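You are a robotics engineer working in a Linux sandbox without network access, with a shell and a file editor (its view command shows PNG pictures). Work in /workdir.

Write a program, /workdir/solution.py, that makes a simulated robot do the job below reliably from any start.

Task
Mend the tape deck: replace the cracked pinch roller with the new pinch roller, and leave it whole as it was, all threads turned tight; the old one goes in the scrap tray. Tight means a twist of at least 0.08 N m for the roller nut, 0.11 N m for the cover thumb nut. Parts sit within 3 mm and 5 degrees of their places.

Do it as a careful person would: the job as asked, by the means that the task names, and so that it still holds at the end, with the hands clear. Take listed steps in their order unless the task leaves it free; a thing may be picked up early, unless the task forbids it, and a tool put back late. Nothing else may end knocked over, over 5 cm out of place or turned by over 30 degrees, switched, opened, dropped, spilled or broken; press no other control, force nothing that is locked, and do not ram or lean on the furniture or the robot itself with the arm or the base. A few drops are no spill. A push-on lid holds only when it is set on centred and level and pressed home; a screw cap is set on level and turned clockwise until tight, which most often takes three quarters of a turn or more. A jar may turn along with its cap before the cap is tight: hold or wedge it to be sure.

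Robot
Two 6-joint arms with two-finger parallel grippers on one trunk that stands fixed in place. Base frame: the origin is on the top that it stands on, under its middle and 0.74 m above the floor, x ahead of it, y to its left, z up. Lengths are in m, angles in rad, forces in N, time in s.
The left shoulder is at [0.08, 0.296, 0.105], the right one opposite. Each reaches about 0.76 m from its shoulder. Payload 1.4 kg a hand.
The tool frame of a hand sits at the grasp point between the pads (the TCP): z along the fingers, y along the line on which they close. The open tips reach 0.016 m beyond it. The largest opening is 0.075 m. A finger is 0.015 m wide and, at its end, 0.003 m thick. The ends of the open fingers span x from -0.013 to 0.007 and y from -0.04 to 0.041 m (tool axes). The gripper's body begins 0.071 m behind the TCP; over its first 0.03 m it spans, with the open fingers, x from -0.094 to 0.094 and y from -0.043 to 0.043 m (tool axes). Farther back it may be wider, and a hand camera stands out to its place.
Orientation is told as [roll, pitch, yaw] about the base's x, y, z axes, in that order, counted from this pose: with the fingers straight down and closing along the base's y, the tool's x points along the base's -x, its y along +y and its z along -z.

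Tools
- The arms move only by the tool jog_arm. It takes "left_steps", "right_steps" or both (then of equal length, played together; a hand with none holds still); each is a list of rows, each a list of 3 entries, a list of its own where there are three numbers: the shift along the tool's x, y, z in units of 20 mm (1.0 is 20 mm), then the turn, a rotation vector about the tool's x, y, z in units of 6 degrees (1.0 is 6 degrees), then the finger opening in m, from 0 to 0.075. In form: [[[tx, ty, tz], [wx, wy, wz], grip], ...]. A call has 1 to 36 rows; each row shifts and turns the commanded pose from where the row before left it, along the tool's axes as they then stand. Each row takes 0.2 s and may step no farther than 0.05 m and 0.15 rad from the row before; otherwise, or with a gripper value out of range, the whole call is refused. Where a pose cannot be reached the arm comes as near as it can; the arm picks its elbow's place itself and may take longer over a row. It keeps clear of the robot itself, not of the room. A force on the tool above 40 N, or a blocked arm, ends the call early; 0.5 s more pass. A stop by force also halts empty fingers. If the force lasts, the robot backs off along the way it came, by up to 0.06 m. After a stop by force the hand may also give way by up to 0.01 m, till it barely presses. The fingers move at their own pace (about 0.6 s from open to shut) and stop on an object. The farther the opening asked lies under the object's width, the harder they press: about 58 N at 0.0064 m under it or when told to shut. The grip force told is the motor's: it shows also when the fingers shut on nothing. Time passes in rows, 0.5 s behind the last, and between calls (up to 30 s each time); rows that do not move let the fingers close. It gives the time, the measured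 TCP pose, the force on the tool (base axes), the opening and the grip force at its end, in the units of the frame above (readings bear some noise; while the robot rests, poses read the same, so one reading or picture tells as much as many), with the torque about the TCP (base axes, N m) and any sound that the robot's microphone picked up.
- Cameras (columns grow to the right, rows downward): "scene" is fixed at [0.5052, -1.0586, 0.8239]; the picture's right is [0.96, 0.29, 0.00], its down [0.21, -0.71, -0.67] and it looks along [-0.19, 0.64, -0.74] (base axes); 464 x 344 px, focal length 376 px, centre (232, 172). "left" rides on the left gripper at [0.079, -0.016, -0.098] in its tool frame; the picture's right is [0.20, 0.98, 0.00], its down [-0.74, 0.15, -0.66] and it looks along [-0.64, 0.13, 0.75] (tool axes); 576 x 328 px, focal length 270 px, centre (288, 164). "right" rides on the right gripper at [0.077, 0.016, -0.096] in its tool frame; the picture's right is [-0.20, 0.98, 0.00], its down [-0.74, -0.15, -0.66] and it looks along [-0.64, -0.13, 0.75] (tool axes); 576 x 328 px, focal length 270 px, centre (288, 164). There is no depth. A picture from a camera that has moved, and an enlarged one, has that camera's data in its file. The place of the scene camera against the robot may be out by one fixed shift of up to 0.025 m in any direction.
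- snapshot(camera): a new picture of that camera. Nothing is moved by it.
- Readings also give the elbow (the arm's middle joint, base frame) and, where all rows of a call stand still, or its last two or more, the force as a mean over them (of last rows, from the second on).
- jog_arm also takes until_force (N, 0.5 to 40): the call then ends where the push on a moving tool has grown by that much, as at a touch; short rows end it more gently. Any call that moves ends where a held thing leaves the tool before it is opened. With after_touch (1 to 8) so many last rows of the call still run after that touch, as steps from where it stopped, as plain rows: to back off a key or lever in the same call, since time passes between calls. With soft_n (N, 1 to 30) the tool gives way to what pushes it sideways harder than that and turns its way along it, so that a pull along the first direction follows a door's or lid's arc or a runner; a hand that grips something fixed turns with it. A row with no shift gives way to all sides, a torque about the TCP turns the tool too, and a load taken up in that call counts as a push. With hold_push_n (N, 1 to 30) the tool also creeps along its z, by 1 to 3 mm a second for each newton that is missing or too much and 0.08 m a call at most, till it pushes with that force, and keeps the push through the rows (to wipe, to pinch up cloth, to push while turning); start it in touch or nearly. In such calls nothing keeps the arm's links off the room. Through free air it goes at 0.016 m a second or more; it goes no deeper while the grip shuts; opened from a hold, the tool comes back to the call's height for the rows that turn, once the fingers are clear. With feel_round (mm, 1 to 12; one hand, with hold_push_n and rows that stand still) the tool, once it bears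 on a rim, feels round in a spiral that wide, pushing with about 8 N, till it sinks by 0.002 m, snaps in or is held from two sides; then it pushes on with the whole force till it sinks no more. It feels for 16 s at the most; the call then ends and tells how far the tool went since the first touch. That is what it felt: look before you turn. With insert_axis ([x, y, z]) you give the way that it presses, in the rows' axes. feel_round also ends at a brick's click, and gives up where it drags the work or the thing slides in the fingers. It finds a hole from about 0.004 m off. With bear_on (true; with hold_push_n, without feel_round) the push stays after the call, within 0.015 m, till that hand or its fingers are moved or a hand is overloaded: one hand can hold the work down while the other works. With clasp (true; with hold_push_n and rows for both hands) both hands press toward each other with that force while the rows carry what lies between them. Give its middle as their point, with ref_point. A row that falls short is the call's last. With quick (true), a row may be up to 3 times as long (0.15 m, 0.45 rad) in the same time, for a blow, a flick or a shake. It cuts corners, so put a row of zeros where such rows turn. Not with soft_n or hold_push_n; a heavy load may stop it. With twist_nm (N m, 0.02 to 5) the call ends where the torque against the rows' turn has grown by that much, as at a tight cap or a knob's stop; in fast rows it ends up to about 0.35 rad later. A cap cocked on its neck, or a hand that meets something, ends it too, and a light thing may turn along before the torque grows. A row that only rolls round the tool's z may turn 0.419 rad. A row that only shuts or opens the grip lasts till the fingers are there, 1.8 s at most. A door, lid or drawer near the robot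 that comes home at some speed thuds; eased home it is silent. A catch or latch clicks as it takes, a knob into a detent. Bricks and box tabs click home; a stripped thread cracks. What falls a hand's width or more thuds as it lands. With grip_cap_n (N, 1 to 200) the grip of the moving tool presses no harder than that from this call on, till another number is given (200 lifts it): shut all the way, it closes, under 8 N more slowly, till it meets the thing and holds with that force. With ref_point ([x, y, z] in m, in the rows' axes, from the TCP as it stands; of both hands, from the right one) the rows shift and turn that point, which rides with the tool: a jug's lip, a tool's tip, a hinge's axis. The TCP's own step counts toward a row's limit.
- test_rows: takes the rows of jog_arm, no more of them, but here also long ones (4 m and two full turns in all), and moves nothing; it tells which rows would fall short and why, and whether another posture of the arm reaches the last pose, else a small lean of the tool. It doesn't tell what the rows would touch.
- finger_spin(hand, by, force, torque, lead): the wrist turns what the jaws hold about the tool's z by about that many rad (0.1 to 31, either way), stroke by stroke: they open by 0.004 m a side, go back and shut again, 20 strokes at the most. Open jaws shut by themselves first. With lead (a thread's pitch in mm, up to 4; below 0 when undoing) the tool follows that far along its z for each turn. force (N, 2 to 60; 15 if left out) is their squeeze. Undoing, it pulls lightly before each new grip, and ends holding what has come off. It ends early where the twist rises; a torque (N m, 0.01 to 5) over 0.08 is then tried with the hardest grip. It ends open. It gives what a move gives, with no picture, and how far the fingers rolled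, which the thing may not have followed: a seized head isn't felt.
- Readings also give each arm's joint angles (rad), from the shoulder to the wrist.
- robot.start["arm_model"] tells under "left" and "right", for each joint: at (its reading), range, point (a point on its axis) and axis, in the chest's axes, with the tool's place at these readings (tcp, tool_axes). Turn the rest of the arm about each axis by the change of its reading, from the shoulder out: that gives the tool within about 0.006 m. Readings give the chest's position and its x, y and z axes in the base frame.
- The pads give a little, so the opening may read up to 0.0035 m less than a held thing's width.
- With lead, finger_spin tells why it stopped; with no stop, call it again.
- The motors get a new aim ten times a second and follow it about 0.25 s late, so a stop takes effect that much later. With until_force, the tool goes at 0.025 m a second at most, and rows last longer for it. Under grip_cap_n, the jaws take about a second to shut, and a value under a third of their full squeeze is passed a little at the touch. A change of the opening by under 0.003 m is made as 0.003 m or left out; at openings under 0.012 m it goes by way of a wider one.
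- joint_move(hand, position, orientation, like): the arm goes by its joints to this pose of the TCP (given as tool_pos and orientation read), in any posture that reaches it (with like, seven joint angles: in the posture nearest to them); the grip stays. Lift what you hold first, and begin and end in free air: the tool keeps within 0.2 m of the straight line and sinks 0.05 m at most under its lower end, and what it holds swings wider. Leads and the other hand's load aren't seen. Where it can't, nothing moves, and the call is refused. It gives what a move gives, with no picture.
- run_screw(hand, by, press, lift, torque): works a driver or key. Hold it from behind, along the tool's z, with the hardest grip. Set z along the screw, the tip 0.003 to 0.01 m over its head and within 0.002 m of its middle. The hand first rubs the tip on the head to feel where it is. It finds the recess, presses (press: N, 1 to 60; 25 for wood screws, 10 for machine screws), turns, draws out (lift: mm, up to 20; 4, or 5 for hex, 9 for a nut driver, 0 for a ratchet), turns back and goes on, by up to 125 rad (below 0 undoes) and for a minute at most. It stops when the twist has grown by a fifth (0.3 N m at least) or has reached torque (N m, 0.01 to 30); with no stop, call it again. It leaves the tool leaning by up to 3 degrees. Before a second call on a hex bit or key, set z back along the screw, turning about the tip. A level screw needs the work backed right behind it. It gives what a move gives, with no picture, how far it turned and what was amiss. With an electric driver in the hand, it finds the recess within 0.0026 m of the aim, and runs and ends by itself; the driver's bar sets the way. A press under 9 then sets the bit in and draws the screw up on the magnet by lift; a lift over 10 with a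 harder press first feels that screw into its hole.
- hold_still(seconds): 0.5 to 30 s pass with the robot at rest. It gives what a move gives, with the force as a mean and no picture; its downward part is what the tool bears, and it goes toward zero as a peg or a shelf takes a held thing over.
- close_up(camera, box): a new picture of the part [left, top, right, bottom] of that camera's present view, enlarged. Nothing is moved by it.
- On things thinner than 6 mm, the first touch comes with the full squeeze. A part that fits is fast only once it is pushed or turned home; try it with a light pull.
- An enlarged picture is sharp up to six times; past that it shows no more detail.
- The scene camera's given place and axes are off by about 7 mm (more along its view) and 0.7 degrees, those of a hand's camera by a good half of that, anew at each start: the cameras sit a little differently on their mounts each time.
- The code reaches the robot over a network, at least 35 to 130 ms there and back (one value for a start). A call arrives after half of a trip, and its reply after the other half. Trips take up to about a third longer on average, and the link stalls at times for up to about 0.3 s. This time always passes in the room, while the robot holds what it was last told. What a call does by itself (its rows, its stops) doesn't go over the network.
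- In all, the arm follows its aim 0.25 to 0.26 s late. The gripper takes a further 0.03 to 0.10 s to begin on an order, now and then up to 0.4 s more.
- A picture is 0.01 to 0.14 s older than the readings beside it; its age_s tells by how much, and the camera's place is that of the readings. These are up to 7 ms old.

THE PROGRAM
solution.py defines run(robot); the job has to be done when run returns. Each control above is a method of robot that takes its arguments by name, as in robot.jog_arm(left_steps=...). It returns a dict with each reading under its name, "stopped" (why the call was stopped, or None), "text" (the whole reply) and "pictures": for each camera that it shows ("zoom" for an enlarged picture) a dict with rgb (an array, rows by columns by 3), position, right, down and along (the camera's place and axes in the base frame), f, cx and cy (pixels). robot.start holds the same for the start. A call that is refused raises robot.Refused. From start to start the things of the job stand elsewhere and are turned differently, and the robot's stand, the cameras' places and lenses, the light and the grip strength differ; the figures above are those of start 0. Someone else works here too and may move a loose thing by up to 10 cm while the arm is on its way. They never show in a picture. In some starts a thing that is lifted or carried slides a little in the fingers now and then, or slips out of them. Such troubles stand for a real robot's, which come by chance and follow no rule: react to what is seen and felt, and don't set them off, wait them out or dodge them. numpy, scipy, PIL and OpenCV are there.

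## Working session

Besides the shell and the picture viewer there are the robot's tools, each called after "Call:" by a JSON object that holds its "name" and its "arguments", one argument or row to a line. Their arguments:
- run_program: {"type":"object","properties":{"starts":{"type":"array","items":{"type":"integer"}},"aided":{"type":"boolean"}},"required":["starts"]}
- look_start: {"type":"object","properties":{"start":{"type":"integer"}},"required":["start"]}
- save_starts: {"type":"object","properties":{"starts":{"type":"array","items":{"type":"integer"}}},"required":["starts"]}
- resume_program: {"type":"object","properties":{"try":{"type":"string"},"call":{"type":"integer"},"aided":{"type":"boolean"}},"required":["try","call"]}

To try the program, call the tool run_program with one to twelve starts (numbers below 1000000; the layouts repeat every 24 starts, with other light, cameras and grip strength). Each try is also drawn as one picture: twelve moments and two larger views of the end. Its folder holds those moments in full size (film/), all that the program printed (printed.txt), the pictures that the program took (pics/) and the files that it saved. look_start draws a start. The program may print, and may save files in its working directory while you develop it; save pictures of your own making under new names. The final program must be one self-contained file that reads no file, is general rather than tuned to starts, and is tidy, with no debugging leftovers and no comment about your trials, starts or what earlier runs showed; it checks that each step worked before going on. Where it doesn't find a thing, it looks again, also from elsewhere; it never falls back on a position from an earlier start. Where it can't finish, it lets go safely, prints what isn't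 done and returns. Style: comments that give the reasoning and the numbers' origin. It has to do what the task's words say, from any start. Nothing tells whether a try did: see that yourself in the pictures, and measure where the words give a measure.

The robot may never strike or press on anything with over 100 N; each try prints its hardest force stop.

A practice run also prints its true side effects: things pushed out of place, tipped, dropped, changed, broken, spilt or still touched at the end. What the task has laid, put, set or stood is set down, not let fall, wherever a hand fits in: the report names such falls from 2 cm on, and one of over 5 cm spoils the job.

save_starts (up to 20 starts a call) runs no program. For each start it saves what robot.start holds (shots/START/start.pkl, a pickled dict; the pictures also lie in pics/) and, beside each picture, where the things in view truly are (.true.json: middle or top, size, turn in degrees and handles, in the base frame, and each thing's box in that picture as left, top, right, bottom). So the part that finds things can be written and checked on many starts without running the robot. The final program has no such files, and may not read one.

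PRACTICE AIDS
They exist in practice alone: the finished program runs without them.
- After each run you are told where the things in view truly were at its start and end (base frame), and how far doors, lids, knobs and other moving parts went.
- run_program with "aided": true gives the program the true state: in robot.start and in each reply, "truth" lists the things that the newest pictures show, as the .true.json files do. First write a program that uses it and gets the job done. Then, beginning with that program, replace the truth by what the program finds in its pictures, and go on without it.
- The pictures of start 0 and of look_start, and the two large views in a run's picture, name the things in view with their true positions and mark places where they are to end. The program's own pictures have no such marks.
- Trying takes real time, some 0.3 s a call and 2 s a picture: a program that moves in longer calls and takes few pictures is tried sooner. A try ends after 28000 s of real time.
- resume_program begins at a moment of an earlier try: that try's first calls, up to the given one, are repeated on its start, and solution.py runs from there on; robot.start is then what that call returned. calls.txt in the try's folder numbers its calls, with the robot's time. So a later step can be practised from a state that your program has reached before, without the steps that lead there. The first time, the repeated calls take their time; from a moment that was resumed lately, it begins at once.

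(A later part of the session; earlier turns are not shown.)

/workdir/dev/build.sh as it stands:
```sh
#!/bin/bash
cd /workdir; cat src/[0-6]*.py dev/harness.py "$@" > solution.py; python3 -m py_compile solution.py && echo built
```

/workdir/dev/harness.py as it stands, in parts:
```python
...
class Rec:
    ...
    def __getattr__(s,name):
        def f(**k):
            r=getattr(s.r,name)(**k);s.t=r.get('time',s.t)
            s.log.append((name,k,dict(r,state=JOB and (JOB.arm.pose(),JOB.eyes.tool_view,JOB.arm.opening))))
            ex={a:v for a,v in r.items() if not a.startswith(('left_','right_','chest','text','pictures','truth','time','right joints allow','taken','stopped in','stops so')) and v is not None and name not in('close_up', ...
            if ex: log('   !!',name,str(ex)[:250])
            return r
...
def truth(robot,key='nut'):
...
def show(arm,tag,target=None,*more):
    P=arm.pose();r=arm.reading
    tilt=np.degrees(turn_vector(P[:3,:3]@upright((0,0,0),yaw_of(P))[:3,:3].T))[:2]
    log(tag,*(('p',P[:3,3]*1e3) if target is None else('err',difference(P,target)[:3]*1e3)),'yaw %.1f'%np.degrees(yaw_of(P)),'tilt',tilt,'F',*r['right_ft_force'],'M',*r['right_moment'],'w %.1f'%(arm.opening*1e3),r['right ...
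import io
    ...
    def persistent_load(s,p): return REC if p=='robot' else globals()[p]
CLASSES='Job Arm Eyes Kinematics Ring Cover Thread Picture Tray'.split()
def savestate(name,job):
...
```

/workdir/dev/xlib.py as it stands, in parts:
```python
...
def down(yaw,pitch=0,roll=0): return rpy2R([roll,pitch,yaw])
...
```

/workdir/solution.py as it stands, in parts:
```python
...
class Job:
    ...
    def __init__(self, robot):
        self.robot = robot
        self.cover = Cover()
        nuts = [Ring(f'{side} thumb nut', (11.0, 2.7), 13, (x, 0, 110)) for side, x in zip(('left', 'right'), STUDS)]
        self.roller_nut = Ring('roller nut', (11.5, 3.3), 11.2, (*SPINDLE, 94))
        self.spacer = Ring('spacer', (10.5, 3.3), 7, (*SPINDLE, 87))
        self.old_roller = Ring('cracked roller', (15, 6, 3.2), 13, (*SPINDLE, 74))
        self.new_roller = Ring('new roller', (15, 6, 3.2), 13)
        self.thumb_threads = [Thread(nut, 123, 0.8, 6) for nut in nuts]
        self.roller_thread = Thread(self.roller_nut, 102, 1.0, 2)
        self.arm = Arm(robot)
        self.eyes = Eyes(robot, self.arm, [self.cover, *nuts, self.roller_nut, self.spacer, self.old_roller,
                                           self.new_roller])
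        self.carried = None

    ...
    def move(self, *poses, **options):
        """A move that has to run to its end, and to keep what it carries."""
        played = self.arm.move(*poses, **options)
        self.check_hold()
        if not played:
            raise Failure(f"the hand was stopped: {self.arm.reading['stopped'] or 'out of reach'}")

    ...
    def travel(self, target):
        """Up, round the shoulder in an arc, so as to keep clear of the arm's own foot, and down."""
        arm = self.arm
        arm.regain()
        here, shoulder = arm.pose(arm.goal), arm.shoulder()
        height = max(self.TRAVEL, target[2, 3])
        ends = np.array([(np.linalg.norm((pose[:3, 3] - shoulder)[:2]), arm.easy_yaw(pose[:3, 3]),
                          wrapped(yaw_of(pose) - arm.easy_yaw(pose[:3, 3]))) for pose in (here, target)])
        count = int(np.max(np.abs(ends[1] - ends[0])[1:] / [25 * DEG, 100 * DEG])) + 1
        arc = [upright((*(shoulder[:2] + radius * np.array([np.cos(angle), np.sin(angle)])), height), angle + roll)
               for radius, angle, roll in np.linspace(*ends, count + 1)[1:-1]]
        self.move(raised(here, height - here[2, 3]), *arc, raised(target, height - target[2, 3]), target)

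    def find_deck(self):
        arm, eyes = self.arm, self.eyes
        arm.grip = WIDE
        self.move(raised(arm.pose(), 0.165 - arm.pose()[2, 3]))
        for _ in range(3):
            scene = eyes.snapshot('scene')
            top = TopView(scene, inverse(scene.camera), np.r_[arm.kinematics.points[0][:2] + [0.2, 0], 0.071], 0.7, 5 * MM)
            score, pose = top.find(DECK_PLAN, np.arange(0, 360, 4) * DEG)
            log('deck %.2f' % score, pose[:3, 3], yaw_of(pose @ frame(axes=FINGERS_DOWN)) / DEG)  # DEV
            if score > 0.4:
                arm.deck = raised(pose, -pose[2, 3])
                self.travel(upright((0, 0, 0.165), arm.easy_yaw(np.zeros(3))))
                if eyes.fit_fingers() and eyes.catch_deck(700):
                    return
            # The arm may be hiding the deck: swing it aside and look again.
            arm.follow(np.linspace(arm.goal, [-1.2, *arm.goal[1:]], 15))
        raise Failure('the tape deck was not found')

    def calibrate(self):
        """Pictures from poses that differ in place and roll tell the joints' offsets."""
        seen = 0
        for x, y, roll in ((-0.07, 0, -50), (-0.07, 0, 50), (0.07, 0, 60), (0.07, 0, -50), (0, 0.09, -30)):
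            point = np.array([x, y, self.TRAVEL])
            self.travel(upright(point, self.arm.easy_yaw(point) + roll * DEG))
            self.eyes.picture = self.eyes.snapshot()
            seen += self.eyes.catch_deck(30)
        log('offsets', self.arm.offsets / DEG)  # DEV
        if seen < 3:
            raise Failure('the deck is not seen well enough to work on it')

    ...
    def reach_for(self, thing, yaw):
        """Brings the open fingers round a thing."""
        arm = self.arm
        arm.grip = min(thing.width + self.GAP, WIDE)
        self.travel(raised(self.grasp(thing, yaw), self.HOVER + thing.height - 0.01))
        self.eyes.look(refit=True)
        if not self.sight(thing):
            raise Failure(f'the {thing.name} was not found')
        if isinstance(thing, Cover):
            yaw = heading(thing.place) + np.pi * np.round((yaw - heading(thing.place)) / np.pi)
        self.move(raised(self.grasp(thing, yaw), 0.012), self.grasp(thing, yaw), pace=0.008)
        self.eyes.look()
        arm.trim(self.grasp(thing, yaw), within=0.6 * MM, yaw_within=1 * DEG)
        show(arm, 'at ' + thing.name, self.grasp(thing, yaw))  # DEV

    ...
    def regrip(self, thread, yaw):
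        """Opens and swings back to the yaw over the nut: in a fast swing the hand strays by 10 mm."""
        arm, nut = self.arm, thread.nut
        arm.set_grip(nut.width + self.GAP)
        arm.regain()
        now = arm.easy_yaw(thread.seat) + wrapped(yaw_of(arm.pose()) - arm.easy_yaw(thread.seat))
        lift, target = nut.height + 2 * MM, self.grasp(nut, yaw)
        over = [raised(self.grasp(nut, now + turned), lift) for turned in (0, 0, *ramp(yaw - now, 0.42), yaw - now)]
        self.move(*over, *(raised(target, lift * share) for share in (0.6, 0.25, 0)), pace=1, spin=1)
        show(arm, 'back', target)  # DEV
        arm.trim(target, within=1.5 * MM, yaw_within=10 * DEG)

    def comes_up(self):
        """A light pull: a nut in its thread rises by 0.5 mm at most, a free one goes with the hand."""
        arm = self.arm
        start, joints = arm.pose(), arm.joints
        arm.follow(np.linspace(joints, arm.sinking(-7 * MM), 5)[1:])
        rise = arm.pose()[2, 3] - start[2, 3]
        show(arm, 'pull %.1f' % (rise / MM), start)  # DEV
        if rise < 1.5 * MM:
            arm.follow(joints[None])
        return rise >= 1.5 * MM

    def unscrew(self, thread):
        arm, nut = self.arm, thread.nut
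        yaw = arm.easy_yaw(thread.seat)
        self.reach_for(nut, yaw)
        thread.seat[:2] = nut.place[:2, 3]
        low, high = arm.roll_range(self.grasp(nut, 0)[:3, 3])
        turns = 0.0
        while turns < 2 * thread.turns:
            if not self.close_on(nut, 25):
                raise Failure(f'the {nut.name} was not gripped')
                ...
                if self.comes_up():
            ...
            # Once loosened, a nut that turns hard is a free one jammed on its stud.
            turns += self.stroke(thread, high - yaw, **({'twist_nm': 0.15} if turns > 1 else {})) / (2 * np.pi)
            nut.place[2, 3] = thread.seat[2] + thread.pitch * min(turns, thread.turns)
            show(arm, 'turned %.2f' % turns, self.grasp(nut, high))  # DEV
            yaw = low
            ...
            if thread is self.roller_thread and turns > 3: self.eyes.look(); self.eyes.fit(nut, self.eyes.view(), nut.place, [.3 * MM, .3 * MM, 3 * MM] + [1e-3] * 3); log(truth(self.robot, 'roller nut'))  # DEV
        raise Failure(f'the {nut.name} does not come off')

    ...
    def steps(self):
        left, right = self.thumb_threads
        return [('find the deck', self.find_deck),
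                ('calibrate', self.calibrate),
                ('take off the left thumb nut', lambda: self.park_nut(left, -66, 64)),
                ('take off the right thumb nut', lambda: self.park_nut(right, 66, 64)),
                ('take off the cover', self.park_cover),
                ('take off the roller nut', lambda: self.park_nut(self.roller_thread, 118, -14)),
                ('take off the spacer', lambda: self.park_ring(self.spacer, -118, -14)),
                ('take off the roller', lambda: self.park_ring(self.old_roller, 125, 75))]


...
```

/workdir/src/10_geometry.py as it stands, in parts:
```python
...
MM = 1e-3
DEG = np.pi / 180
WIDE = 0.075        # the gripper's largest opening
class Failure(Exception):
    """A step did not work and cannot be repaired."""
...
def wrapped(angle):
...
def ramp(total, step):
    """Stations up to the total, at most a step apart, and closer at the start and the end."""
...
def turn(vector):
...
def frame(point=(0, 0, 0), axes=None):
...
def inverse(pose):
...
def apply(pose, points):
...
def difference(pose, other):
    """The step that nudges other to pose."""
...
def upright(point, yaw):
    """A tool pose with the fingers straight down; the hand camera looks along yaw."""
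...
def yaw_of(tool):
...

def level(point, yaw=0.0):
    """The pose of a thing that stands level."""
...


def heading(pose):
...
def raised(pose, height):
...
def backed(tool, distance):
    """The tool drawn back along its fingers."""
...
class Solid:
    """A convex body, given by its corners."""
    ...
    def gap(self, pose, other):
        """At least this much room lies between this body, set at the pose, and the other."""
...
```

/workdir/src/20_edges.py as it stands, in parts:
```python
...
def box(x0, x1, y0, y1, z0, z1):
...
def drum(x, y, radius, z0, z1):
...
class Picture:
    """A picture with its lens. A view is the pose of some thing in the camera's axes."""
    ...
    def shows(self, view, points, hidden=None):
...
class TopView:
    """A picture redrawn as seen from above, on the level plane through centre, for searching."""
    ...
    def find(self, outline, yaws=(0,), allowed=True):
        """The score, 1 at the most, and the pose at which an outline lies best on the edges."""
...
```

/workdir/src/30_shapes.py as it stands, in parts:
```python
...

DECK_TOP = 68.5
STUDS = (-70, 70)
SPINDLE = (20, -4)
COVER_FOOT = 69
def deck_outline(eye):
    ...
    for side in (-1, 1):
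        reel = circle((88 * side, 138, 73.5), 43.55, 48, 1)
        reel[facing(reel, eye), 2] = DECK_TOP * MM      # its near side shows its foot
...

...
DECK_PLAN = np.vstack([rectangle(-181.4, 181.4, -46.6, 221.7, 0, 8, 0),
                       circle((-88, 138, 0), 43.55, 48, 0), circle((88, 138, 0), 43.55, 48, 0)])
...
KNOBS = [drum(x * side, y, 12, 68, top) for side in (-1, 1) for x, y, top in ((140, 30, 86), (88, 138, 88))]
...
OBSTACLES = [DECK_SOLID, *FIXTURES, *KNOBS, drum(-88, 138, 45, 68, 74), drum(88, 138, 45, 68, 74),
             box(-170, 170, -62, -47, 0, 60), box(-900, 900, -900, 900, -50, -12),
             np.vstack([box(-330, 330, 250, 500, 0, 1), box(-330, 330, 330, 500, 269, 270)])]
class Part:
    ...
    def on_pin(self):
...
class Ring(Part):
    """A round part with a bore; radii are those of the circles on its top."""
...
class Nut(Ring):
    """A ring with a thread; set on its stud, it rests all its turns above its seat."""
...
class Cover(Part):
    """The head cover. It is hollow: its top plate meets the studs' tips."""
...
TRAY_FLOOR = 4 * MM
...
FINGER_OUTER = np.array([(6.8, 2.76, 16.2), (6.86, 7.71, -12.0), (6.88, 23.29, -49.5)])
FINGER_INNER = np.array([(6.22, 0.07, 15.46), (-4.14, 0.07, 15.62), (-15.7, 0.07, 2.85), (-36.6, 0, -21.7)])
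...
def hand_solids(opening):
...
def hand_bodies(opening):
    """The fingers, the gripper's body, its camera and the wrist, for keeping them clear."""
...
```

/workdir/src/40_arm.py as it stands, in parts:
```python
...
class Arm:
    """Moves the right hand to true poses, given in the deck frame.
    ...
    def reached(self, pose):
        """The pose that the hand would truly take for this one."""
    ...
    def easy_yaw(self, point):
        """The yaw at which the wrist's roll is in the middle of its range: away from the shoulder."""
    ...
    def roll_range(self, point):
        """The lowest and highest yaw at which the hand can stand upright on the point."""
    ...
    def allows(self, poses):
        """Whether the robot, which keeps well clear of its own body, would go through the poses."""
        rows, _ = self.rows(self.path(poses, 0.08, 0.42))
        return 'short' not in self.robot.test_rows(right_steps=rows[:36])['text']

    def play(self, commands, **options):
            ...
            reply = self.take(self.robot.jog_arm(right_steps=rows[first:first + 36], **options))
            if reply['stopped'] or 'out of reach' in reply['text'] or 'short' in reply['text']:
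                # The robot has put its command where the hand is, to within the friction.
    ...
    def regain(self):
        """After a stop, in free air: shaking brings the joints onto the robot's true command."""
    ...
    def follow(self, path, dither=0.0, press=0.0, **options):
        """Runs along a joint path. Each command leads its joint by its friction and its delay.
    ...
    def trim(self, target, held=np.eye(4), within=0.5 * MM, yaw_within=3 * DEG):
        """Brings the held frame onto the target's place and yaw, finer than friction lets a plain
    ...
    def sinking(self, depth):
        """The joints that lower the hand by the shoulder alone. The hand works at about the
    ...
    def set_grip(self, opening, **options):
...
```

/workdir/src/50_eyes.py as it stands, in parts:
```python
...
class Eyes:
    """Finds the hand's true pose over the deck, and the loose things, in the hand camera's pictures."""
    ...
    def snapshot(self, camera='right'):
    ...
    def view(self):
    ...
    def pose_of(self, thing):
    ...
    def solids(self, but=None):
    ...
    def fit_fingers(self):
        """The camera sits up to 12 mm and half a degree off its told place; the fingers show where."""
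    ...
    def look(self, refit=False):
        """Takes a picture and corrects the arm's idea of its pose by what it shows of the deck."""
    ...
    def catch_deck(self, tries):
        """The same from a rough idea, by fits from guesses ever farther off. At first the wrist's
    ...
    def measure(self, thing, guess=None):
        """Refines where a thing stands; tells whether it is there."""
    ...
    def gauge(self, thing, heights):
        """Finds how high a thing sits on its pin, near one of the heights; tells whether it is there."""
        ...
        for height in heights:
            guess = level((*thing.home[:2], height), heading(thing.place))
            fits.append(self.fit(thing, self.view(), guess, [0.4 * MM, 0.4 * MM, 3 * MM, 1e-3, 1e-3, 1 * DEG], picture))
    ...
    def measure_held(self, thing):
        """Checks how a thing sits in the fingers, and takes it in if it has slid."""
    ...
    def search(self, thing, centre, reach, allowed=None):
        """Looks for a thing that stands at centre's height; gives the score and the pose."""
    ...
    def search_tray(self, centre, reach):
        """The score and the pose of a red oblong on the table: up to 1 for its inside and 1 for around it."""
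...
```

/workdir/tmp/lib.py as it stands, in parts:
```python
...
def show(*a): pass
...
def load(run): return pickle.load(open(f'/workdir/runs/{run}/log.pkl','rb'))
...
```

```bash
cd /workdir && sed -i "s/ or 'out of reach' in reply\['text'\] or 'short' in reply\['text'\]:/ or 'short by' in reply['text']:/; s/return 'short' not in self.robot/return 'short by' not in self.robot/" src/40_arm.py && cat > src/60_job.py <<'EOF'


# ---------------------------------------------------------------- handling things

class Lost(Exception):
    """A thing is not where it was thought to be, or no longer in the fingers."""


class Hand:
    """Finds, takes, carries and puts the parts."""
    TRAVEL = 0.155      # the TCP's height at which fingers and a held ring pass over the studs
    GAP = 0.015         # the fingers open this much wider than a thing
    # Places over the deck and beside it from which the camera covers all that the arm can reach.
    LOOKOUTS = np.array([(-260, 70), (-240, 120), (-150, 60), (-70, 10), (-60, 110), (60, -10), (60, 110),
                         (150, 50), (130, -80), (0, -110)]) * MM

    def __init__(self, robot, cover, rings):
        self.robot, self.cover, self.rings = robot, cover, rings
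        self.arm = Arm(robot)
        self.eyes = Eyes(robot, self.arm, [cover, *rings])
        self.carried = None
        self.tray = None

    # ------------------------------------------------------------ getting about

    def move(self, *poses, **options):
        """A move that has to run to its end, and to keep what it carries."""
        played = self.arm.move(*poses, **options)
        self.check_hold()
        if not played:
            raise Failure(f"the hand was stopped: {self.arm.reading['stopped'] or 'out of reach'}")

    def check_hold(self):
        thing = self.carried
        if thing is not None and self.arm.opening < thing.width - 4 * MM:
            self.let_go()
            raise Lost(thing.name)

    def route(self, target):
        """Up, round the shoulder in an arc, so as to keep clear of the arm's own foot, and down."""
        arm = self.arm
        here, shoulder = arm.pose(arm.goal), arm.shoulder()
        height = max(self.TRAVEL, target[2, 3])
        ends = np.array([(np.linalg.norm((pose[:3, 3] - shoulder)[:2]), arm.easy_yaw(pose[:3, 3]),
                          wrapped(yaw_of(pose) - arm.easy_yaw(pose[:3, 3]))) for pose in (here, target)])
        count = int(np.max(np.abs(ends[1] - ends[0])[1:] / [25 * DEG, 100 * DEG])) + 1
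        arc = [upright((*(shoulder[:2] + radius * np.array([np.cos(angle), np.sin(angle)])), height), angle + roll)
               for radius, angle, roll in np.linspace(*ends, count + 1)[1:-1]]
        if np.linalg.norm(difference(target, here) / np.repeat([15 * MM, 10 * DEG], 3) * [1, 1, 0, 1, 1, 1]) < 1:
            return [raised(target, max(here[2, 3] - target[2, 3], 0)), target]
        return [raised(here, height - here[2, 3]), *arc, raised(target, height - target[2, 3]), target]

    def travel(self, target):
        self.arm.regain()
        self.move(*self.route(target))

    def choose(self, poses, thing, floor, approach):
        """Of tool poses at a thing, the one with most room, up to 10 mm, that the robot allows.
        Leaning and rolling count against a pose; approach(pose) is where the hand comes from."""
        arm = self.arm
        foot = [drum(0, 0, 50, 0, 52), drum(0, 0, 36, 0, 100), drum(0, 0, 20, 0, 400)]      # the trunk
        foot += [corners + [*arm.kinematics.points[0][:2], 0]
                 for corners in (drum(0, 0, 42, 0, 70), drum(0, 0, 58, 70, 140))]           # the shoulder
        around = [*OBSTACLES, *self.eyes.solids(but=thing), *(apply(inverse(arm.deck), corners) for corners in foot)]
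        around = [Solid(corners) for corners in around if corners[:, 2].max() > floor + 3 * MM]
        hand = [Solid(corners) for corners in hand_bodies(min(thing.width + self.GAP, WIDE))]

        def merit(pose):
            room = min(part.gap(at, solid) for at in (pose, approach(pose)) for part in hand for solid in around)
            roll = wrapped(yaw_of(pose) - arm.easy_yaw(pose[:3, 3]))
            return min(room, 10 * MM) - (0.15 * lean_of(pose) + 0.005 * abs(roll)) / DEG * MM, room

        for (_, room), pose in sorted(((merit(pose), pose) for pose in poses), key=lambda pair: -pair[0][0]):
            if room > -1 * MM and arm.allows([*self.route(approach(pose)), pose]):
                log('chose room %.0f lean %.0f roll %.0f' % (room / MM, lean_of(pose) / DEG, wrapped(yaw_of(pose) - arm.easy_yaw(pose[:3, 3])) / DEG))  # DEV
                return pose
        raise Failure(f'the hand has no room at the {thing.name}')

    def yaws_at(self, point):
        return self.arm.easy_yaw(point) + np.arange(-110, 111, 10) * DEG

    def reachable(self, poses):
        return [pose for pose in poses if np.linalg.norm(difference(self.arm.reached(pose), pose)[3:]) < 2 * DEG]

    # ------------------------------------------------------------ finding

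    def find_deck(self):
        arm, eyes = self.arm, self.eyes
        arm.grip = WIDE
        self.move(raised(arm.pose(), 0.165 - arm.pose()[2, 3]))
        for _ in range(3):
            scene, middle = eyes.snapshot('scene'), np.r_[arm.kinematics.points[0][:2] + [0.2, 0], 0.071]
            top = TopView(scene, inverse(scene.camera), middle, 0.7, 5 * MM)
            score, pose = top.find(DECK_PLAN, np.arange(0, 360, 4) * DEG)
            if score > 0.4:
                arm.deck = raised(pose, -pose[2, 3])
                self.travel(upright((0, 0, 0.165), arm.easy_yaw(np.zeros(3))))
                if eyes.fit_fingers() and eyes.catch_deck(700):
                    return
            # The arm may be hiding the deck: swing it aside and look again.
            arm.follow(np.linspace(arm.goal, [-1.2, *arm.goal[1:]], 15))
        raise Failure('the tape deck was not found')

    def calibrate(self):
        """Pictures from poses that differ in place and roll tell the joints' offsets."""
        seen = 0
        for x, y, roll in ((-0.07, 0, -50), (-0.07, 0, 50), (0.07, 0, 60), (0.07, 0, -50), (0, 0.09, -30)):
            point = np.array([x, y, self.TRAVEL])
            self.travel(upright(point, self.arm.easy_yaw(point) + roll * DEG))
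            self.eyes.picture = self.eyes.snapshot()
            seen += self.eyes.catch_deck(30)
        log('offsets', self.arm.offsets / DEG)  # DEV
        if seen < 3:
            raise Failure('the deck is not seen well enough to work on it')

    def survey(self, near):
        """Takes pictures from one lookout after another, first those that face a point.
        Gives the middle of what each shows."""
        arm, views = self.arm, []
        if self.carried is None:
            arm.grip = 0.004        # shut fingers hide least
        for point in np.c_[self.LOOKOUTS, np.full(len(self.LOOKOUTS), self.TRAVEL)]:
            for yaw in arm.easy_yaw(point) + np.array([-40, 15, 70]) * DEG:
                views.append((point[:2] + 0.04 * np.array([np.cos(yaw), np.sin(yaw)]), upright(point, yaw)))
        for middle, pose in sorted(views, key=lambda view: np.linalg.norm(view[0] - near[:2])):
            if arm.allows(self.route(pose)):
                self.travel(pose)
                self.eyes.look()
                yield middle

    def floors(self, points, thing):
        """The height on which a thing would stand at each point; -1 where something else stands."""
        x, y = np.abs(points[..., 0]) / MM, points[..., 1] / MM
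        floors = np.select([np.hypot(x - 88, y - 138) < 43, (x < 181) & (y > -46) & (y < 221), (x < 330) & (y > 250)],
                           [REEL_TOP * MM, DECK_TOP * MM, -1], 0)
        if thing is not self.cover:
            inside = np.all(np.abs(apply(inverse(self.cover.place), points)[..., :2]) < [0.086, 0.028], axis=2)
            floors[inside] = self.cover.place[2, 3] + self.cover.height
            others = [ring.place[:2, 3] for ring in self.rings if ring is not thing and ring.place is not None]
            for taken in others + [knob[:, :2].mean(0) for knob in KNOBS]:
                floors[np.linalg.norm(points[..., :2] - taken, axis=2) < 0.018] = -1
        return floors

    def hunt(self, thing, near):
        """Looks for a thing on its pin and on all that it may stand on."""
        eyes = self.eyes
        log('HUNT', thing.name)  # DEV
        was_on_pin = np.linalg.norm(near[:2] - thing.home[:2]) < 0.03
        if was_on_pin:
            self.arm.grip = min(thing.width + self.GAP, WIDE)
            self.travel(upright((*thing.home[:2], self.TRAVEL), 90 * DEG))
            eyes.look()
            if eyes.gauge(thing, np.linspace(thing.home[2], max(thing.tip - 2 * MM, thing.rest), 4)):
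                return
        for middle in self.survey(near):
            heights = (0, DECK_TOP * MM, REEL_TOP * MM, self.cover.place[2, 3] + self.cover.height)
            finds = [eyes.search(thing, np.r_[middle, height], 0.26,
                                 lambda points: self.floors(points, thing) == height) for height in heights]
            for score, pose in sorted(finds, key=lambda find: -find[0]):
                if score > 0.35 and eyes.measure(thing, pose):
                    return
        raise Failure(f'the {thing.name} was not found')

    def find_tray(self):
        """The far side of the deck from the arm is searched first."""
        for middle in self.survey(np.array([0.3, 0.05]) if self.tray is None else self.tray[:2, 3]):
            score, pose = self.eyes.search_tray(middle, 0.3)
            if score > 1.2:
                self.tray = pose
                return
        raise Failure('the scrap tray was not found')

    def sight(self, thing, reach=0.012):
        """Finds a thing near its place in the latest picture."""
        score, pose = self.eyes.search(thing, thing.place[:3, 3], reach)
        if not (score > 0.25 and self.eyes.measure(thing, pose)):
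            raise Lost(thing.name)

    # ------------------------------------------------------------ taking

    def grasp(self, thing, yaw, lean=0.0):
        """The tool's pose for gripping. Leant about its closing line, the pads stay upright; they
        pinch 10 mm beyond the TCP, with their lowest corner as high as when the hand is upright."""
        tool = upright((0, 0, 0), yaw) @ frame(axes=turn([0, lean, 0]))
        lowest = apply(tool, np.vstack([FINGER_OUTER, FINGER_INNER]) * MM)[:, 2].min()
        offset = np.r_[-apply(tool, (0, 0, 0.01))[:2], thing.grip_height - 16.2 * MM - lowest]
        return frame(thing.place[:3, 3] + offset, tool[:3, :3])

    def reach_for(self, thing, yaw=None):
        """Brings the open fingers round a thing, at the yaw or else wherever there is room."""
        arm, point, lean = self.arm, thing.place[:3, 3], 0.0

        def hover(pose):
            return backed(pose, thing.height + 0.018)       # from there the fingers do not hide it

        if thing is self.cover:
            yaw = heading(thing.place)
        elif yaw is None:
            for leans in ((0,), (0, 15, -15, 30, -30, -40)):
                ways = [(self.grasp(thing, yaw, lean * DEG), lean * DEG) for lean in leans for yaw in self.yaws_at(point)]
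                try:
                    pose = self.choose(self.reachable([way[0] for way in ways]), thing, point[2], hover)
                    break
                except Failure:
                    if len(leans) > 1:
                        raise
            yaw, lean = yaw_of(pose), next(way[1] for way in ways if way[0] is pose)
        arm.grip = min(thing.width + self.GAP, WIDE)
        self.travel(hover(self.grasp(thing, yaw, lean)))
        self.eyes.look(refit=True)
        self.sight(thing)
        if thing is self.cover:
            yaw = heading(thing.place)
        thing.place = level(thing.place[:3, 3], yaw)
        target = self.grasp(thing, yaw, lean)
        self.move(backed(target, thing.height + 2 * MM), target, pace=0.008)
        if thing.place[2, 3] > 0.05:        # on the table the deck is too far to tell the pose better
            self.eyes.look()
        arm.trim(target, within=0.7 * MM, yaw_within=2 * thing.yaw_within)
        show(arm, 'at ' + thing.name, target)  # DEV

    def close_on(self, thing, force=25):
        self.arm.set_grip(0, grip_cap_n=force)
        if abs(self.arm.opening - thing.width) > 3.5 * MM:
            self.arm.set_grip(min(thing.width + self.GAP, WIDE))
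            raise Lost(thing.name)

    def take(self, thing):
        """Grips a thing and notes how it sits in the hand, while it still stands level."""
        # On the spindle, the capstan and the heads leave room for the fingers on one line only.
        self.reach_for(thing, 90 * DEG if thing.on_pin() and thing.home[2] < 0.09 else None)
        self.close_on(thing)
        if thing.place[2, 3] > 0.05:
            self.eyes.look()
        else:
            self.eyes.picture = self.eyes.snapshot()
        self.eyes.measure(thing)
        thing.held, self.carried = inverse(self.arm.pose()) @ thing.place, thing
        show(self.arm, 'holds', None, 'held', thing.held[:3, 3] / MM)  # DEV

    def holding_at(self, point, yaw):
        """The tool's pose that holds the carried thing level on the point."""
        return level(point, yaw) @ inverse(self.carried.held)

    def slide(self, height, pace=2.5 * MM):
        """Moves the carried thing straight along its pin; gives the height that its underside got to."""
        here = self.eyes.pose_of(self.carried)
        self.move(self.holding_at((*here[:2, 3], height), heading(here)), pace=pace, dither=0.7)
        show(self.arm, 'slid', None, (self.eyes.pose_of(self.carried)[:3, 3] - (*here[:2, 3], height)) / MM)  # DEV
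        return self.eyes.pose_of(self.carried)[2, 3]

    def draw_off(self):
        thing = self.carried
        for _ in range(3):
            if self.slide(thing.clear, pace=(5 if thing is self.cover else 2.5) * MM) > thing.clear - 4 * MM:
                return
        raise Failure(f'the {thing.name} sticks on its pin')

    # ------------------------------------------------------------ putting

    def let_go(self):
        thing = self.carried
        pose = self.eyes.pose_of(thing)
        thing.place, thing.held, self.carried = level(pose[:3, 3], heading(pose)), None, None

    def release(self):
        opening = min(self.carried.width + self.GAP, WIDE)
        self.let_go()
        self.arm.set_grip(opening)

    def set_down(self, point, yaw=None):
        thing = self.carried
        if yaw is None:
            ways = self.reachable([self.holding_at(point, yaw) for yaw in self.yaws_at(point)])
            yaw = heading(self.choose(ways, thing, point[2], lambda pose: raised(pose, 0.03)) @ thing.held)
        self.travel(self.holding_at(point + [0, 0, 0.012], yaw))
        self.eyes.look(refit=True)
        self.eyes.measure_held(thing)
        # 3 mm past the surface presses with about 2 N.
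        self.move(self.holding_at(point - [0, 0, 3 * MM], yaw), pace=3 * MM)
        show(self.arm, 'down', None, (self.eyes.pose_of(thing)[:3, 3] - point) / MM)  # DEV
        self.release()
        thing.place[2, 3] = point[2]
        self.eyes.look()
        self.sight(thing)

    def line_up(self, target):
        """Looks and trims in turn till a picture shows the carried thing at the target."""
        thing = self.carried
        for _ in range(5):
            self.eyes.look()
            self.eyes.measure_held(thing)
            error = difference(target, self.eyes.pose_of(thing))
            log('  lined', error[:3] / MM, (error[3:] / DEG).round(1))  # DEV
            if np.linalg.norm(error[:2]) < 0.55 * MM and abs(error[2]) < 1.2 * MM and abs(error[5]) < thing.yaw_within:
                return
            self.arm.trim(target, thing.held, 0.35 * MM, 0.7 * thing.yaw_within)
            self.check_hold()

    def put_on(self, yaw):
        """Lowers the carried thing over its pin. The tip's chamfer catches a miss of 1.2 mm;
        where the thing lands on the tip all the same, it is lifted and tried round about."""
        arm, thing = self.arm, self.carried
        self.travel(self.holding_at((*thing.home[:2], thing.clear + 2 * MM), yaw))
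        self.eyes.look(refit=True)
        self.eyes.measure_held(thing)
        ring = [1.2 * MM * np.array([np.cos(angle), np.sin(angle)]) for angle in np.arange(6) * 140 * DEG]
        for miss in [0, 0, *ring]:
            over = np.r_[thing.home[:2] + miss, thing.tip + 2 * MM]
            self.move(self.holding_at(over, yaw), pace=4 * MM)
            # The shoulder alone moves the hand on an arc, which strays on the way down to the tip.
            stray = (arm.pose(arm.sinking(2.5 * MM)) @ thing.held - arm.pose() @ thing.held)[:3, 3] * [1, 1, 0]
            self.line_up(level(over - stray, yaw))
            depth = self.eyes.pose_of(thing)[2, 3] - thing.tip + 5 * MM
            arm.follow(np.linspace(arm.joints, arm.sinking(depth), 6)[1:])
            self.check_hold()
            show(arm, 'sunk', None, (self.eyes.pose_of(thing)[:3, 3] - (*thing.home[:2], thing.tip)) / MM)  # DEV
            if self.eyes.pose_of(thing)[2, 3] < thing.tip - 1.3 * MM:
                if any(self.slide(thing.rest - push * MM) < thing.rest + 1 * MM for push in (2, 4, 7)):
                    self.release()
                    self.eyes.look()
                    if not self.eyes.gauge(thing, [thing.rest]):
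                        raise Lost(thing.name)
                    return
            self.slide(thing.tip + 5 * MM)
        raise Failure(f'the {thing.name} does not go on')

    def put_in_tray(self):
        """So far out the hand has to lean; rolled aside, it reaches farthest."""
        arm, eyes, thing = self.arm, self.eyes, self.carried
        for _ in range(4):
            point = self.tray[:3, 3] - 0.01 * level((0, 0, 0), arm.easy_yaw(self.tray[:3, 3]))[:3, 0]
            ways = [arm.reached(upright(point + [0, 0, 0.025], yaw)) for yaw in self.yaws_at(point)]
            lowest = np.vstack([apply(thing.held, thing.solid), *hand_solids(arm.opening)[1:]])
            ways = [raised(pose, TRAY_FLOOR - apply(pose, lowest)[:, 2].min()) for pose in ways]
            pose = self.choose(ways, thing, 0, lambda pose: raised(pose, 0.05))
            self.travel(raised(pose, 0.05))
            eyes.picture = eyes.snapshot()
            score, tray = eyes.search_tray(self.tray[:3, 3], 0.06)
            if score < 0.7:
                self.find_tray()
                continue
            moved, self.tray = np.linalg.norm(tray[:2, 3] - self.tray[:2, 3]), tray
            if moved < 0.015:
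                self.move(raised(pose, -5 * MM), pace=6 * MM)
                show(arm, 'in tray', pose)  # DEV
                self.release()
                thing.place[2, 3] = TRAY_FLOOR
                self.move(raised(pose, 0.04))
                eyes.picture = eyes.snapshot()
                return self.sight(thing, 0.04)
        raise Failure('the scrap tray does not stay in its place')

    def in_tray(self, thing):
        x, y, z = apply(inverse(self.tray), thing.place[:3, 3])
        return abs(x) < 0.055 and abs(y) < 0.04 and z < 0.012

    def shift(self, thing, put, arrived):
        """Takes a thing and puts it. If it has been moved or slips, it is sought and taken again."""
        for _ in range(6):
            try:
                if self.carried is None:
                    self.take(thing)
                if thing.on_pin():
                    self.draw_off()
                if lean_of(inverse(thing.held)) > 8 * DEG:
                    # Taken at a slant, it is stood on the open table and taken again from above.
                    self.set_down(np.array([-0.275, 0.125, 0]))
                    continue
                put()
            except Lost:
                self.hunt(thing, thing.place[:3, 3])
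            if arrived():
                return
        raise Failure(f'the {thing.name} is lost again and again')

    # ------------------------------------------------------------ threads

    def stroke(self, nut, angle, spin=0.25, **options):
        """Turns the gripped nut about its stud, following the thread. Gives the turns that it made."""
        arm, axis = self.arm, frame(nut.home)
        start = arm.pose()
        poses = [raised(axis @ level((0, 0, 0), turned) @ inverse(axis) @ start, nut.pitch * turned / (2 * np.pi))
                 for turned in ramp(angle, spin)]
        arm.move(*poses, pace=1, spin=1, **options)
        return (self.roll(nut, arm.pose()) - self.roll(nut, start)) / (2 * np.pi)

    def roll(self, nut, pose):
        """The hand's yaw at a stud, counted without a jump over the wrist's range."""
        middle = self.arm.easy_yaw(nut.home)
        return middle + wrapped(yaw_of(pose) - middle)

    def regrip(self, nut, yaw):
        """Opens and swings back to the yaw over the nut: in a fast swing the hand strays by 10 mm."""
        arm = self.arm
        arm.set_grip(nut.width + self.GAP)
        arm.regain()
        now, lift, target = self.roll(nut, arm.pose()), nut.height + 2 * MM, self.grasp(nut, yaw)
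        over = [raised(self.grasp(nut, now + turned), lift) for turned in (0, 0, *ramp(yaw - now, 0.42), yaw - now)]
        self.move(*over, *(raised(target, lift * share) for share in (0.5, 0.1, -0.1)), pace=1, spin=1)
        show(arm, 'back', target)  # DEV
        arm.trim(target, within=1.5 * MM, yaw_within=10 * DEG)

    def comes_up(self):
        """A light pull: a nut in its thread rises by under 1 mm, a free one goes with the hand."""
        arm = self.arm
        start, joints = arm.pose(), arm.joints
        arm.follow(np.linspace(joints, arm.sinking(-7 * MM), 5)[1:])
        rise = arm.pose()[2, 3] - start[2, 3]
        show(arm, 'pull %.1f' % (rise / MM), start)  # DEV
        if rise < 1.8 * MM:
            arm.follow(joints[None])
        return rise >= 1.8 * MM

    def unscrew(self, nut):
        """Ends with the free nut in the fingers."""
        arm = self.arm
        yaw = arm.easy_yaw(nut.home)
        self.reach_for(nut, yaw)
        nut.home[:2] = nut.place[:2, 3]
        low, high = arm.roll_range(self.grasp(nut, 0)[:3, 3])
        turns = 0.0
        for _ in range(24):
            self.close_on(nut)
            if turns > nut.TURNS - 0.5:
                held = inverse(arm.pose()) @ level(nut.place[:3, 3], yaw)
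                if self.comes_up():
                    nut.held, self.carried = held, nut
                    return
            # Once loosened, a nut that turns hard is a free one jammed on its stud.
            turns += self.stroke(nut, high - yaw, **({'twist_nm': 0.15} if turns > 1 else {}))
            nut.place[2, 3] = min(nut.home[2] + nut.pitch * turns, nut.rest)
            show(arm, 'turned %.2f' % turns, self.grasp(nut, high))  # DEV
            yaw = low
            self.regrip(nut, yaw)
        raise Failure(f'the {nut.name} does not come off')

    def screw_on(self, nut):
        """Runs a nut that rests on its stud down to its seat."""
        arm = self.arm
        low, high = arm.roll_range(self.grasp(nut, 0)[:3, 3])
        stopped = False
        for count in range(24):
            nut.place[:2, 3] = nut.home[:2]
            self.regrip(nut, high)
            self.eyes.look()
            self.eyes.gauge(nut, [nut.place[2, 3]])
            log(truth(self.robot, nut.name[-9:]))  # DEV
            if stopped and nut.place[2, 3] < nut.home[2] + 1.5 * MM:
                return
            self.close_on(nut, 18)
            turns = self.stroke(nut, low - high, spin=0.15 if count < 2 else 0.25, press=2.5, twist_nm=0.12)
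            stopped = arm.reading['stopped'] is not None
            nut.place[2, 3] = max(nut.place[2, 3] + nut.pitch * turns, nut.home[2])
            show(arm, 'turned %.2f' % turns, self.grasp(nut, yaw_of(arm.pose())))  # DEV
        raise Failure(f'the {nut.name} does not run down')

    def tighten(self, nut, twist):
        """Turns by small steps till the nut bears the twist without giving."""
        self.regrip(nut, self.arm.easy_yaw(nut.home) + 30 * DEG)
        self.close_on(nut, 30)
        for _ in range(15):
            turns = self.stroke(nut, -2 * DEG)
            borne = self.arm.take(self.robot.hold_still(seconds=1))['right_moment'][2]
            show(self.arm, 'wrench %.1f deg %.2f' % (turns * 360, borne))  # DEV
            if borne > twist:
                break
        self.arm.set_grip(nut.width + self.GAP)
        if borne <= twist:
            raise Failure(f'the {nut.name} does not get tight')
EOF
cat > src/65_steps.py <<'EOF'


# ---------------------------------------------------------------- the job

class Job:
    """The steps of the leaflet. What comes off is parked on the deck, where its height is known."""

    def __init__(self, robot):
        self.cover = Cover()
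        self.thumb_nuts = [Nut(f'{side} thumb nut', (11.0, 2.7), 13, (x, 0, 110), 123, 0.8)
                           for side, x in zip(('left', 'right'), STUDS)]
        self.roller_nut = Nut('roller nut', (11.5, 3.3), 11.3, (*SPINDLE, 93.7), 102, 1.0)
        self.spacer = Ring('spacer', (10.5, 3.4), 6.8, (*SPINDLE, 86.6), 102)
        self.old_roller = Ring('cracked roller', (16, 8.1), 13, (*SPINDLE, 73.5), 102)
        self.new_roller = Ring('new roller', (16, 8.1, 3.3), 13, (*SPINDLE, 73.5), 102)
        self.new_roller.place = None
        self.hand = Hand(robot, self.cover, [*self.thumb_nuts, self.roller_nut, self.spacer,
                                             self.old_roller, self.new_roller])

    def park(self, part, x, y, yaw=None):
        point = np.array([x, y, DECK_TOP]) * MM
        if isinstance(part, Nut):
            self.hand.unscrew(part)
        self.hand.shift(part, lambda: self.hand.set_down(point, yaw),
                        lambda: np.linalg.norm(part.place[:3, 3] - point) < 0.015)

    def scrap(self):
        hand = self.hand
        hand.find_tray()
        hand.shift(self.old_roller, hand.put_in_tray, lambda: hand.in_tray(self.old_roller))

    def mount(self, part, yaw):
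        if part.place is None:
            self.hand.hunt(part, np.array([-0.3, 0.08, 0]))     # the arm's own side of the deck first
        self.hand.shift(part, lambda: self.hand.put_on(yaw),
                        lambda: part.on_pin() and part.place[2, 3] < part.rest + 1.2 * MM)

    def fasten(self, nut):
        self.mount(nut, self.hand.arm.easy_yaw(nut.home) + 30 * DEG)
        self.hand.screw_on(nut)
        self.hand.tighten(nut, 0.2)

    def steps(self):
        left, right = self.thumb_nuts
        return [('find the deck', self.hand.find_deck),
                ('measure the arm against the deck', self.hand.calibrate),
                ('take off the left thumb nut', lambda: self.park(left, -66, 64)),
                ('take off the right thumb nut', lambda: self.park(right, 66, 64)),
                ('take off the cover', lambda: self.park(self.cover, 0, 132, 90 * DEG)),
                ('take off the roller nut', lambda: self.park(self.roller_nut, 118, -14)),
                ('take off the spacer', lambda: self.park(self.spacer, 120, 72)),
                ('put the cracked roller in the scrap tray', self.scrap),
                ('put on the new roller', lambda: self.mount(self.new_roller, 90 * DEG)),
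                ('put on the spacer', lambda: self.mount(self.spacer, 90 * DEG)),
                ('screw on the roller nut', lambda: self.fasten(self.roller_nut)),
                ('put on the cover', lambda: self.mount(self.cover, 0)),
                ('screw on the left thumb nut', lambda: self.fasten(left)),
                ('screw on the right thumb nut', lambda: self.fasten(right))]
EOF
python3 - <<'EOF'
s=open('src/10_geometry.py').read()
s=s.replace('''def level(point''','''def lean_of(tool):
    return np.arccos(min(-tool[2, 2], 1))


def level(point''')
open('src/10_geometry.py','w').write(s)
s=open('src/30_shapes.py').read()
s=s.replace("DECK_TOP = 68.5\n","DECK_TOP = 68.5\nREEL_TOP = 73.5\n").replace("138, 73.5), 43.55","138, REEL_TOP), 43.55").replace(" box(-900, 900, -900, 900, -50, -12),","")
open('src/30_shapes.py','w').write(s)
s=open('src/50_eyes.py').read()
s=s.replace("guess = level((*thing.home[:2], height), heading(thing.place))","guess = level((*thing.home[:2], height), 0 if isinstance(thing, Cover) else heading(thing.place))")
open('src/50_eyes.py','w').write(s)
s=open('dev/harness.py').read()
s=s.replace("JOB.arm.pose(),JOB.eyes.tool_view,JOB.arm.opening","JOB.hand.arm.pose(),JOB.hand.eyes.tool_view,JOB.hand.arm.opening").replace("Ring Cover Thread Picture Tray","Ring Cover Nut Hand Picture")
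open('dev/harness.py','w').write(s)
EOF
cat > tmp/q.py <<'EOF'
exec(open('tmp/lib.py').read())
np.set_printoptions(precision=0)
class Thread:pass
D=inverse(level((.2985,-.3805,0),-45*DEG))
TR={6:((0.258,-0.114),(0.511,-0.561)),11:((0.024,-0.121),(0.428,-0.657)),17:((0.184,0.003),(0.584,-0.585)),19:((0.139,-0.214),(0.525,-0.553)),20:((0.063,-0.047),(0.631,-0.566)),9:((0.243,-0.057),(0.585,-0.599))}
out=[]
def log(*a): out.append(a)
for s,(ro,tr) in TR.items():
    L=load('015_start%d'%s)
    class R: start=L[0][2]
    job=Job(R);h=job.hand;eyes=h.eyes
    idx=[i for i,(n,k,r) in enumerate(L) if n=='snapshot' and k['camera']=='right' and abs(r['state'][0][0,3])>.1][:8]
    ro,tr=apply(D,(*ro,0)),apply(D,(*tr,0));line_='s%d'%s
    for j,i in enumerate(idx):
        P,tv,op=L[i+1][2]['state'];P,tv,op=L[i][2]['state'];eyes.tool_view=tv;h.arm.opening=op;h.arm.pose=lambda *a:P;eyes.picture=Picture(L[i][2]['pictures']['right'])
        mid=P[:2,3]+.04*np.array([np.cos(yaw_of(P)),np.sin(yaw_of(P))])
        sc,p=eyes.search_tray(mid,.3)
        if j<3: line_+=' T%.2f/%.0f'%(sc,1e3*np.linalg.norm(p[:2,3]-tr[:2]))
        elif sc>.6: line_+=' FALSE%.2f'%sc
        th=job.new_roller;f=[eyes.search(th,np.r_[mid,z],.26,lambda pts:h.floors(pts,th)==z) for z in(0,DECK_TOP*MM,REEL_TOP*MM,.11)]
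        sc,p=max(f,key=lambda f:f[0]);line_+=' r%.2f/%.0f'%(sc,1e3*np.linalg.norm(p[:2,3]-ro[:2]))
    print(line_)
EOF
time python3 tmp/q.py
```

```text
s6 T1.43/20 r0.52/436 T1.70/9 r0.60/351 T1.35/9 r0.36/452 r0.69/1 r0.76/2 r0.91/2 r0.92/2 r0.44/4
s11 T1.79/11 r0.50/560 T1.15/19 r0.59/449 T1.30/19 r0.22/561 r0.93/2 r0.25/21 r0.94/5 r0.25/314 r0.93/5
s17 T1.26/17 r0.52/563 T1.03/25 r0.59/483 T0.96/6 r0.43/575 r0.88/5 r0.16/158 r0.87/5 r0.22/250 r0.91/3
s19 T1.54/4 r0.51/414 T1.55/4 r0.61/307 T1.53/7 r0.29/515 r0.94/2 r0.43/3 r0.18/199 r0.24/196 r0.88/4
s20 T1.65/20 r0.51/591 T0.74/10 r0.62/488 T1.28/9 r0.36/592 r0.30/166 r0.82/1 r0.17/298 r0.89/7 FALSE0.70 r0.77/7
s9 T1.22/12 r0.30/692 T1.28/7 r0.61/406 T0.93/21 r0.28/634 r0.88/3 r0.92/3 r0.79/3 r0.89/4 r0.92/4
real	1m3.159s
user	1m23.880s
sys	0m6.851s
```

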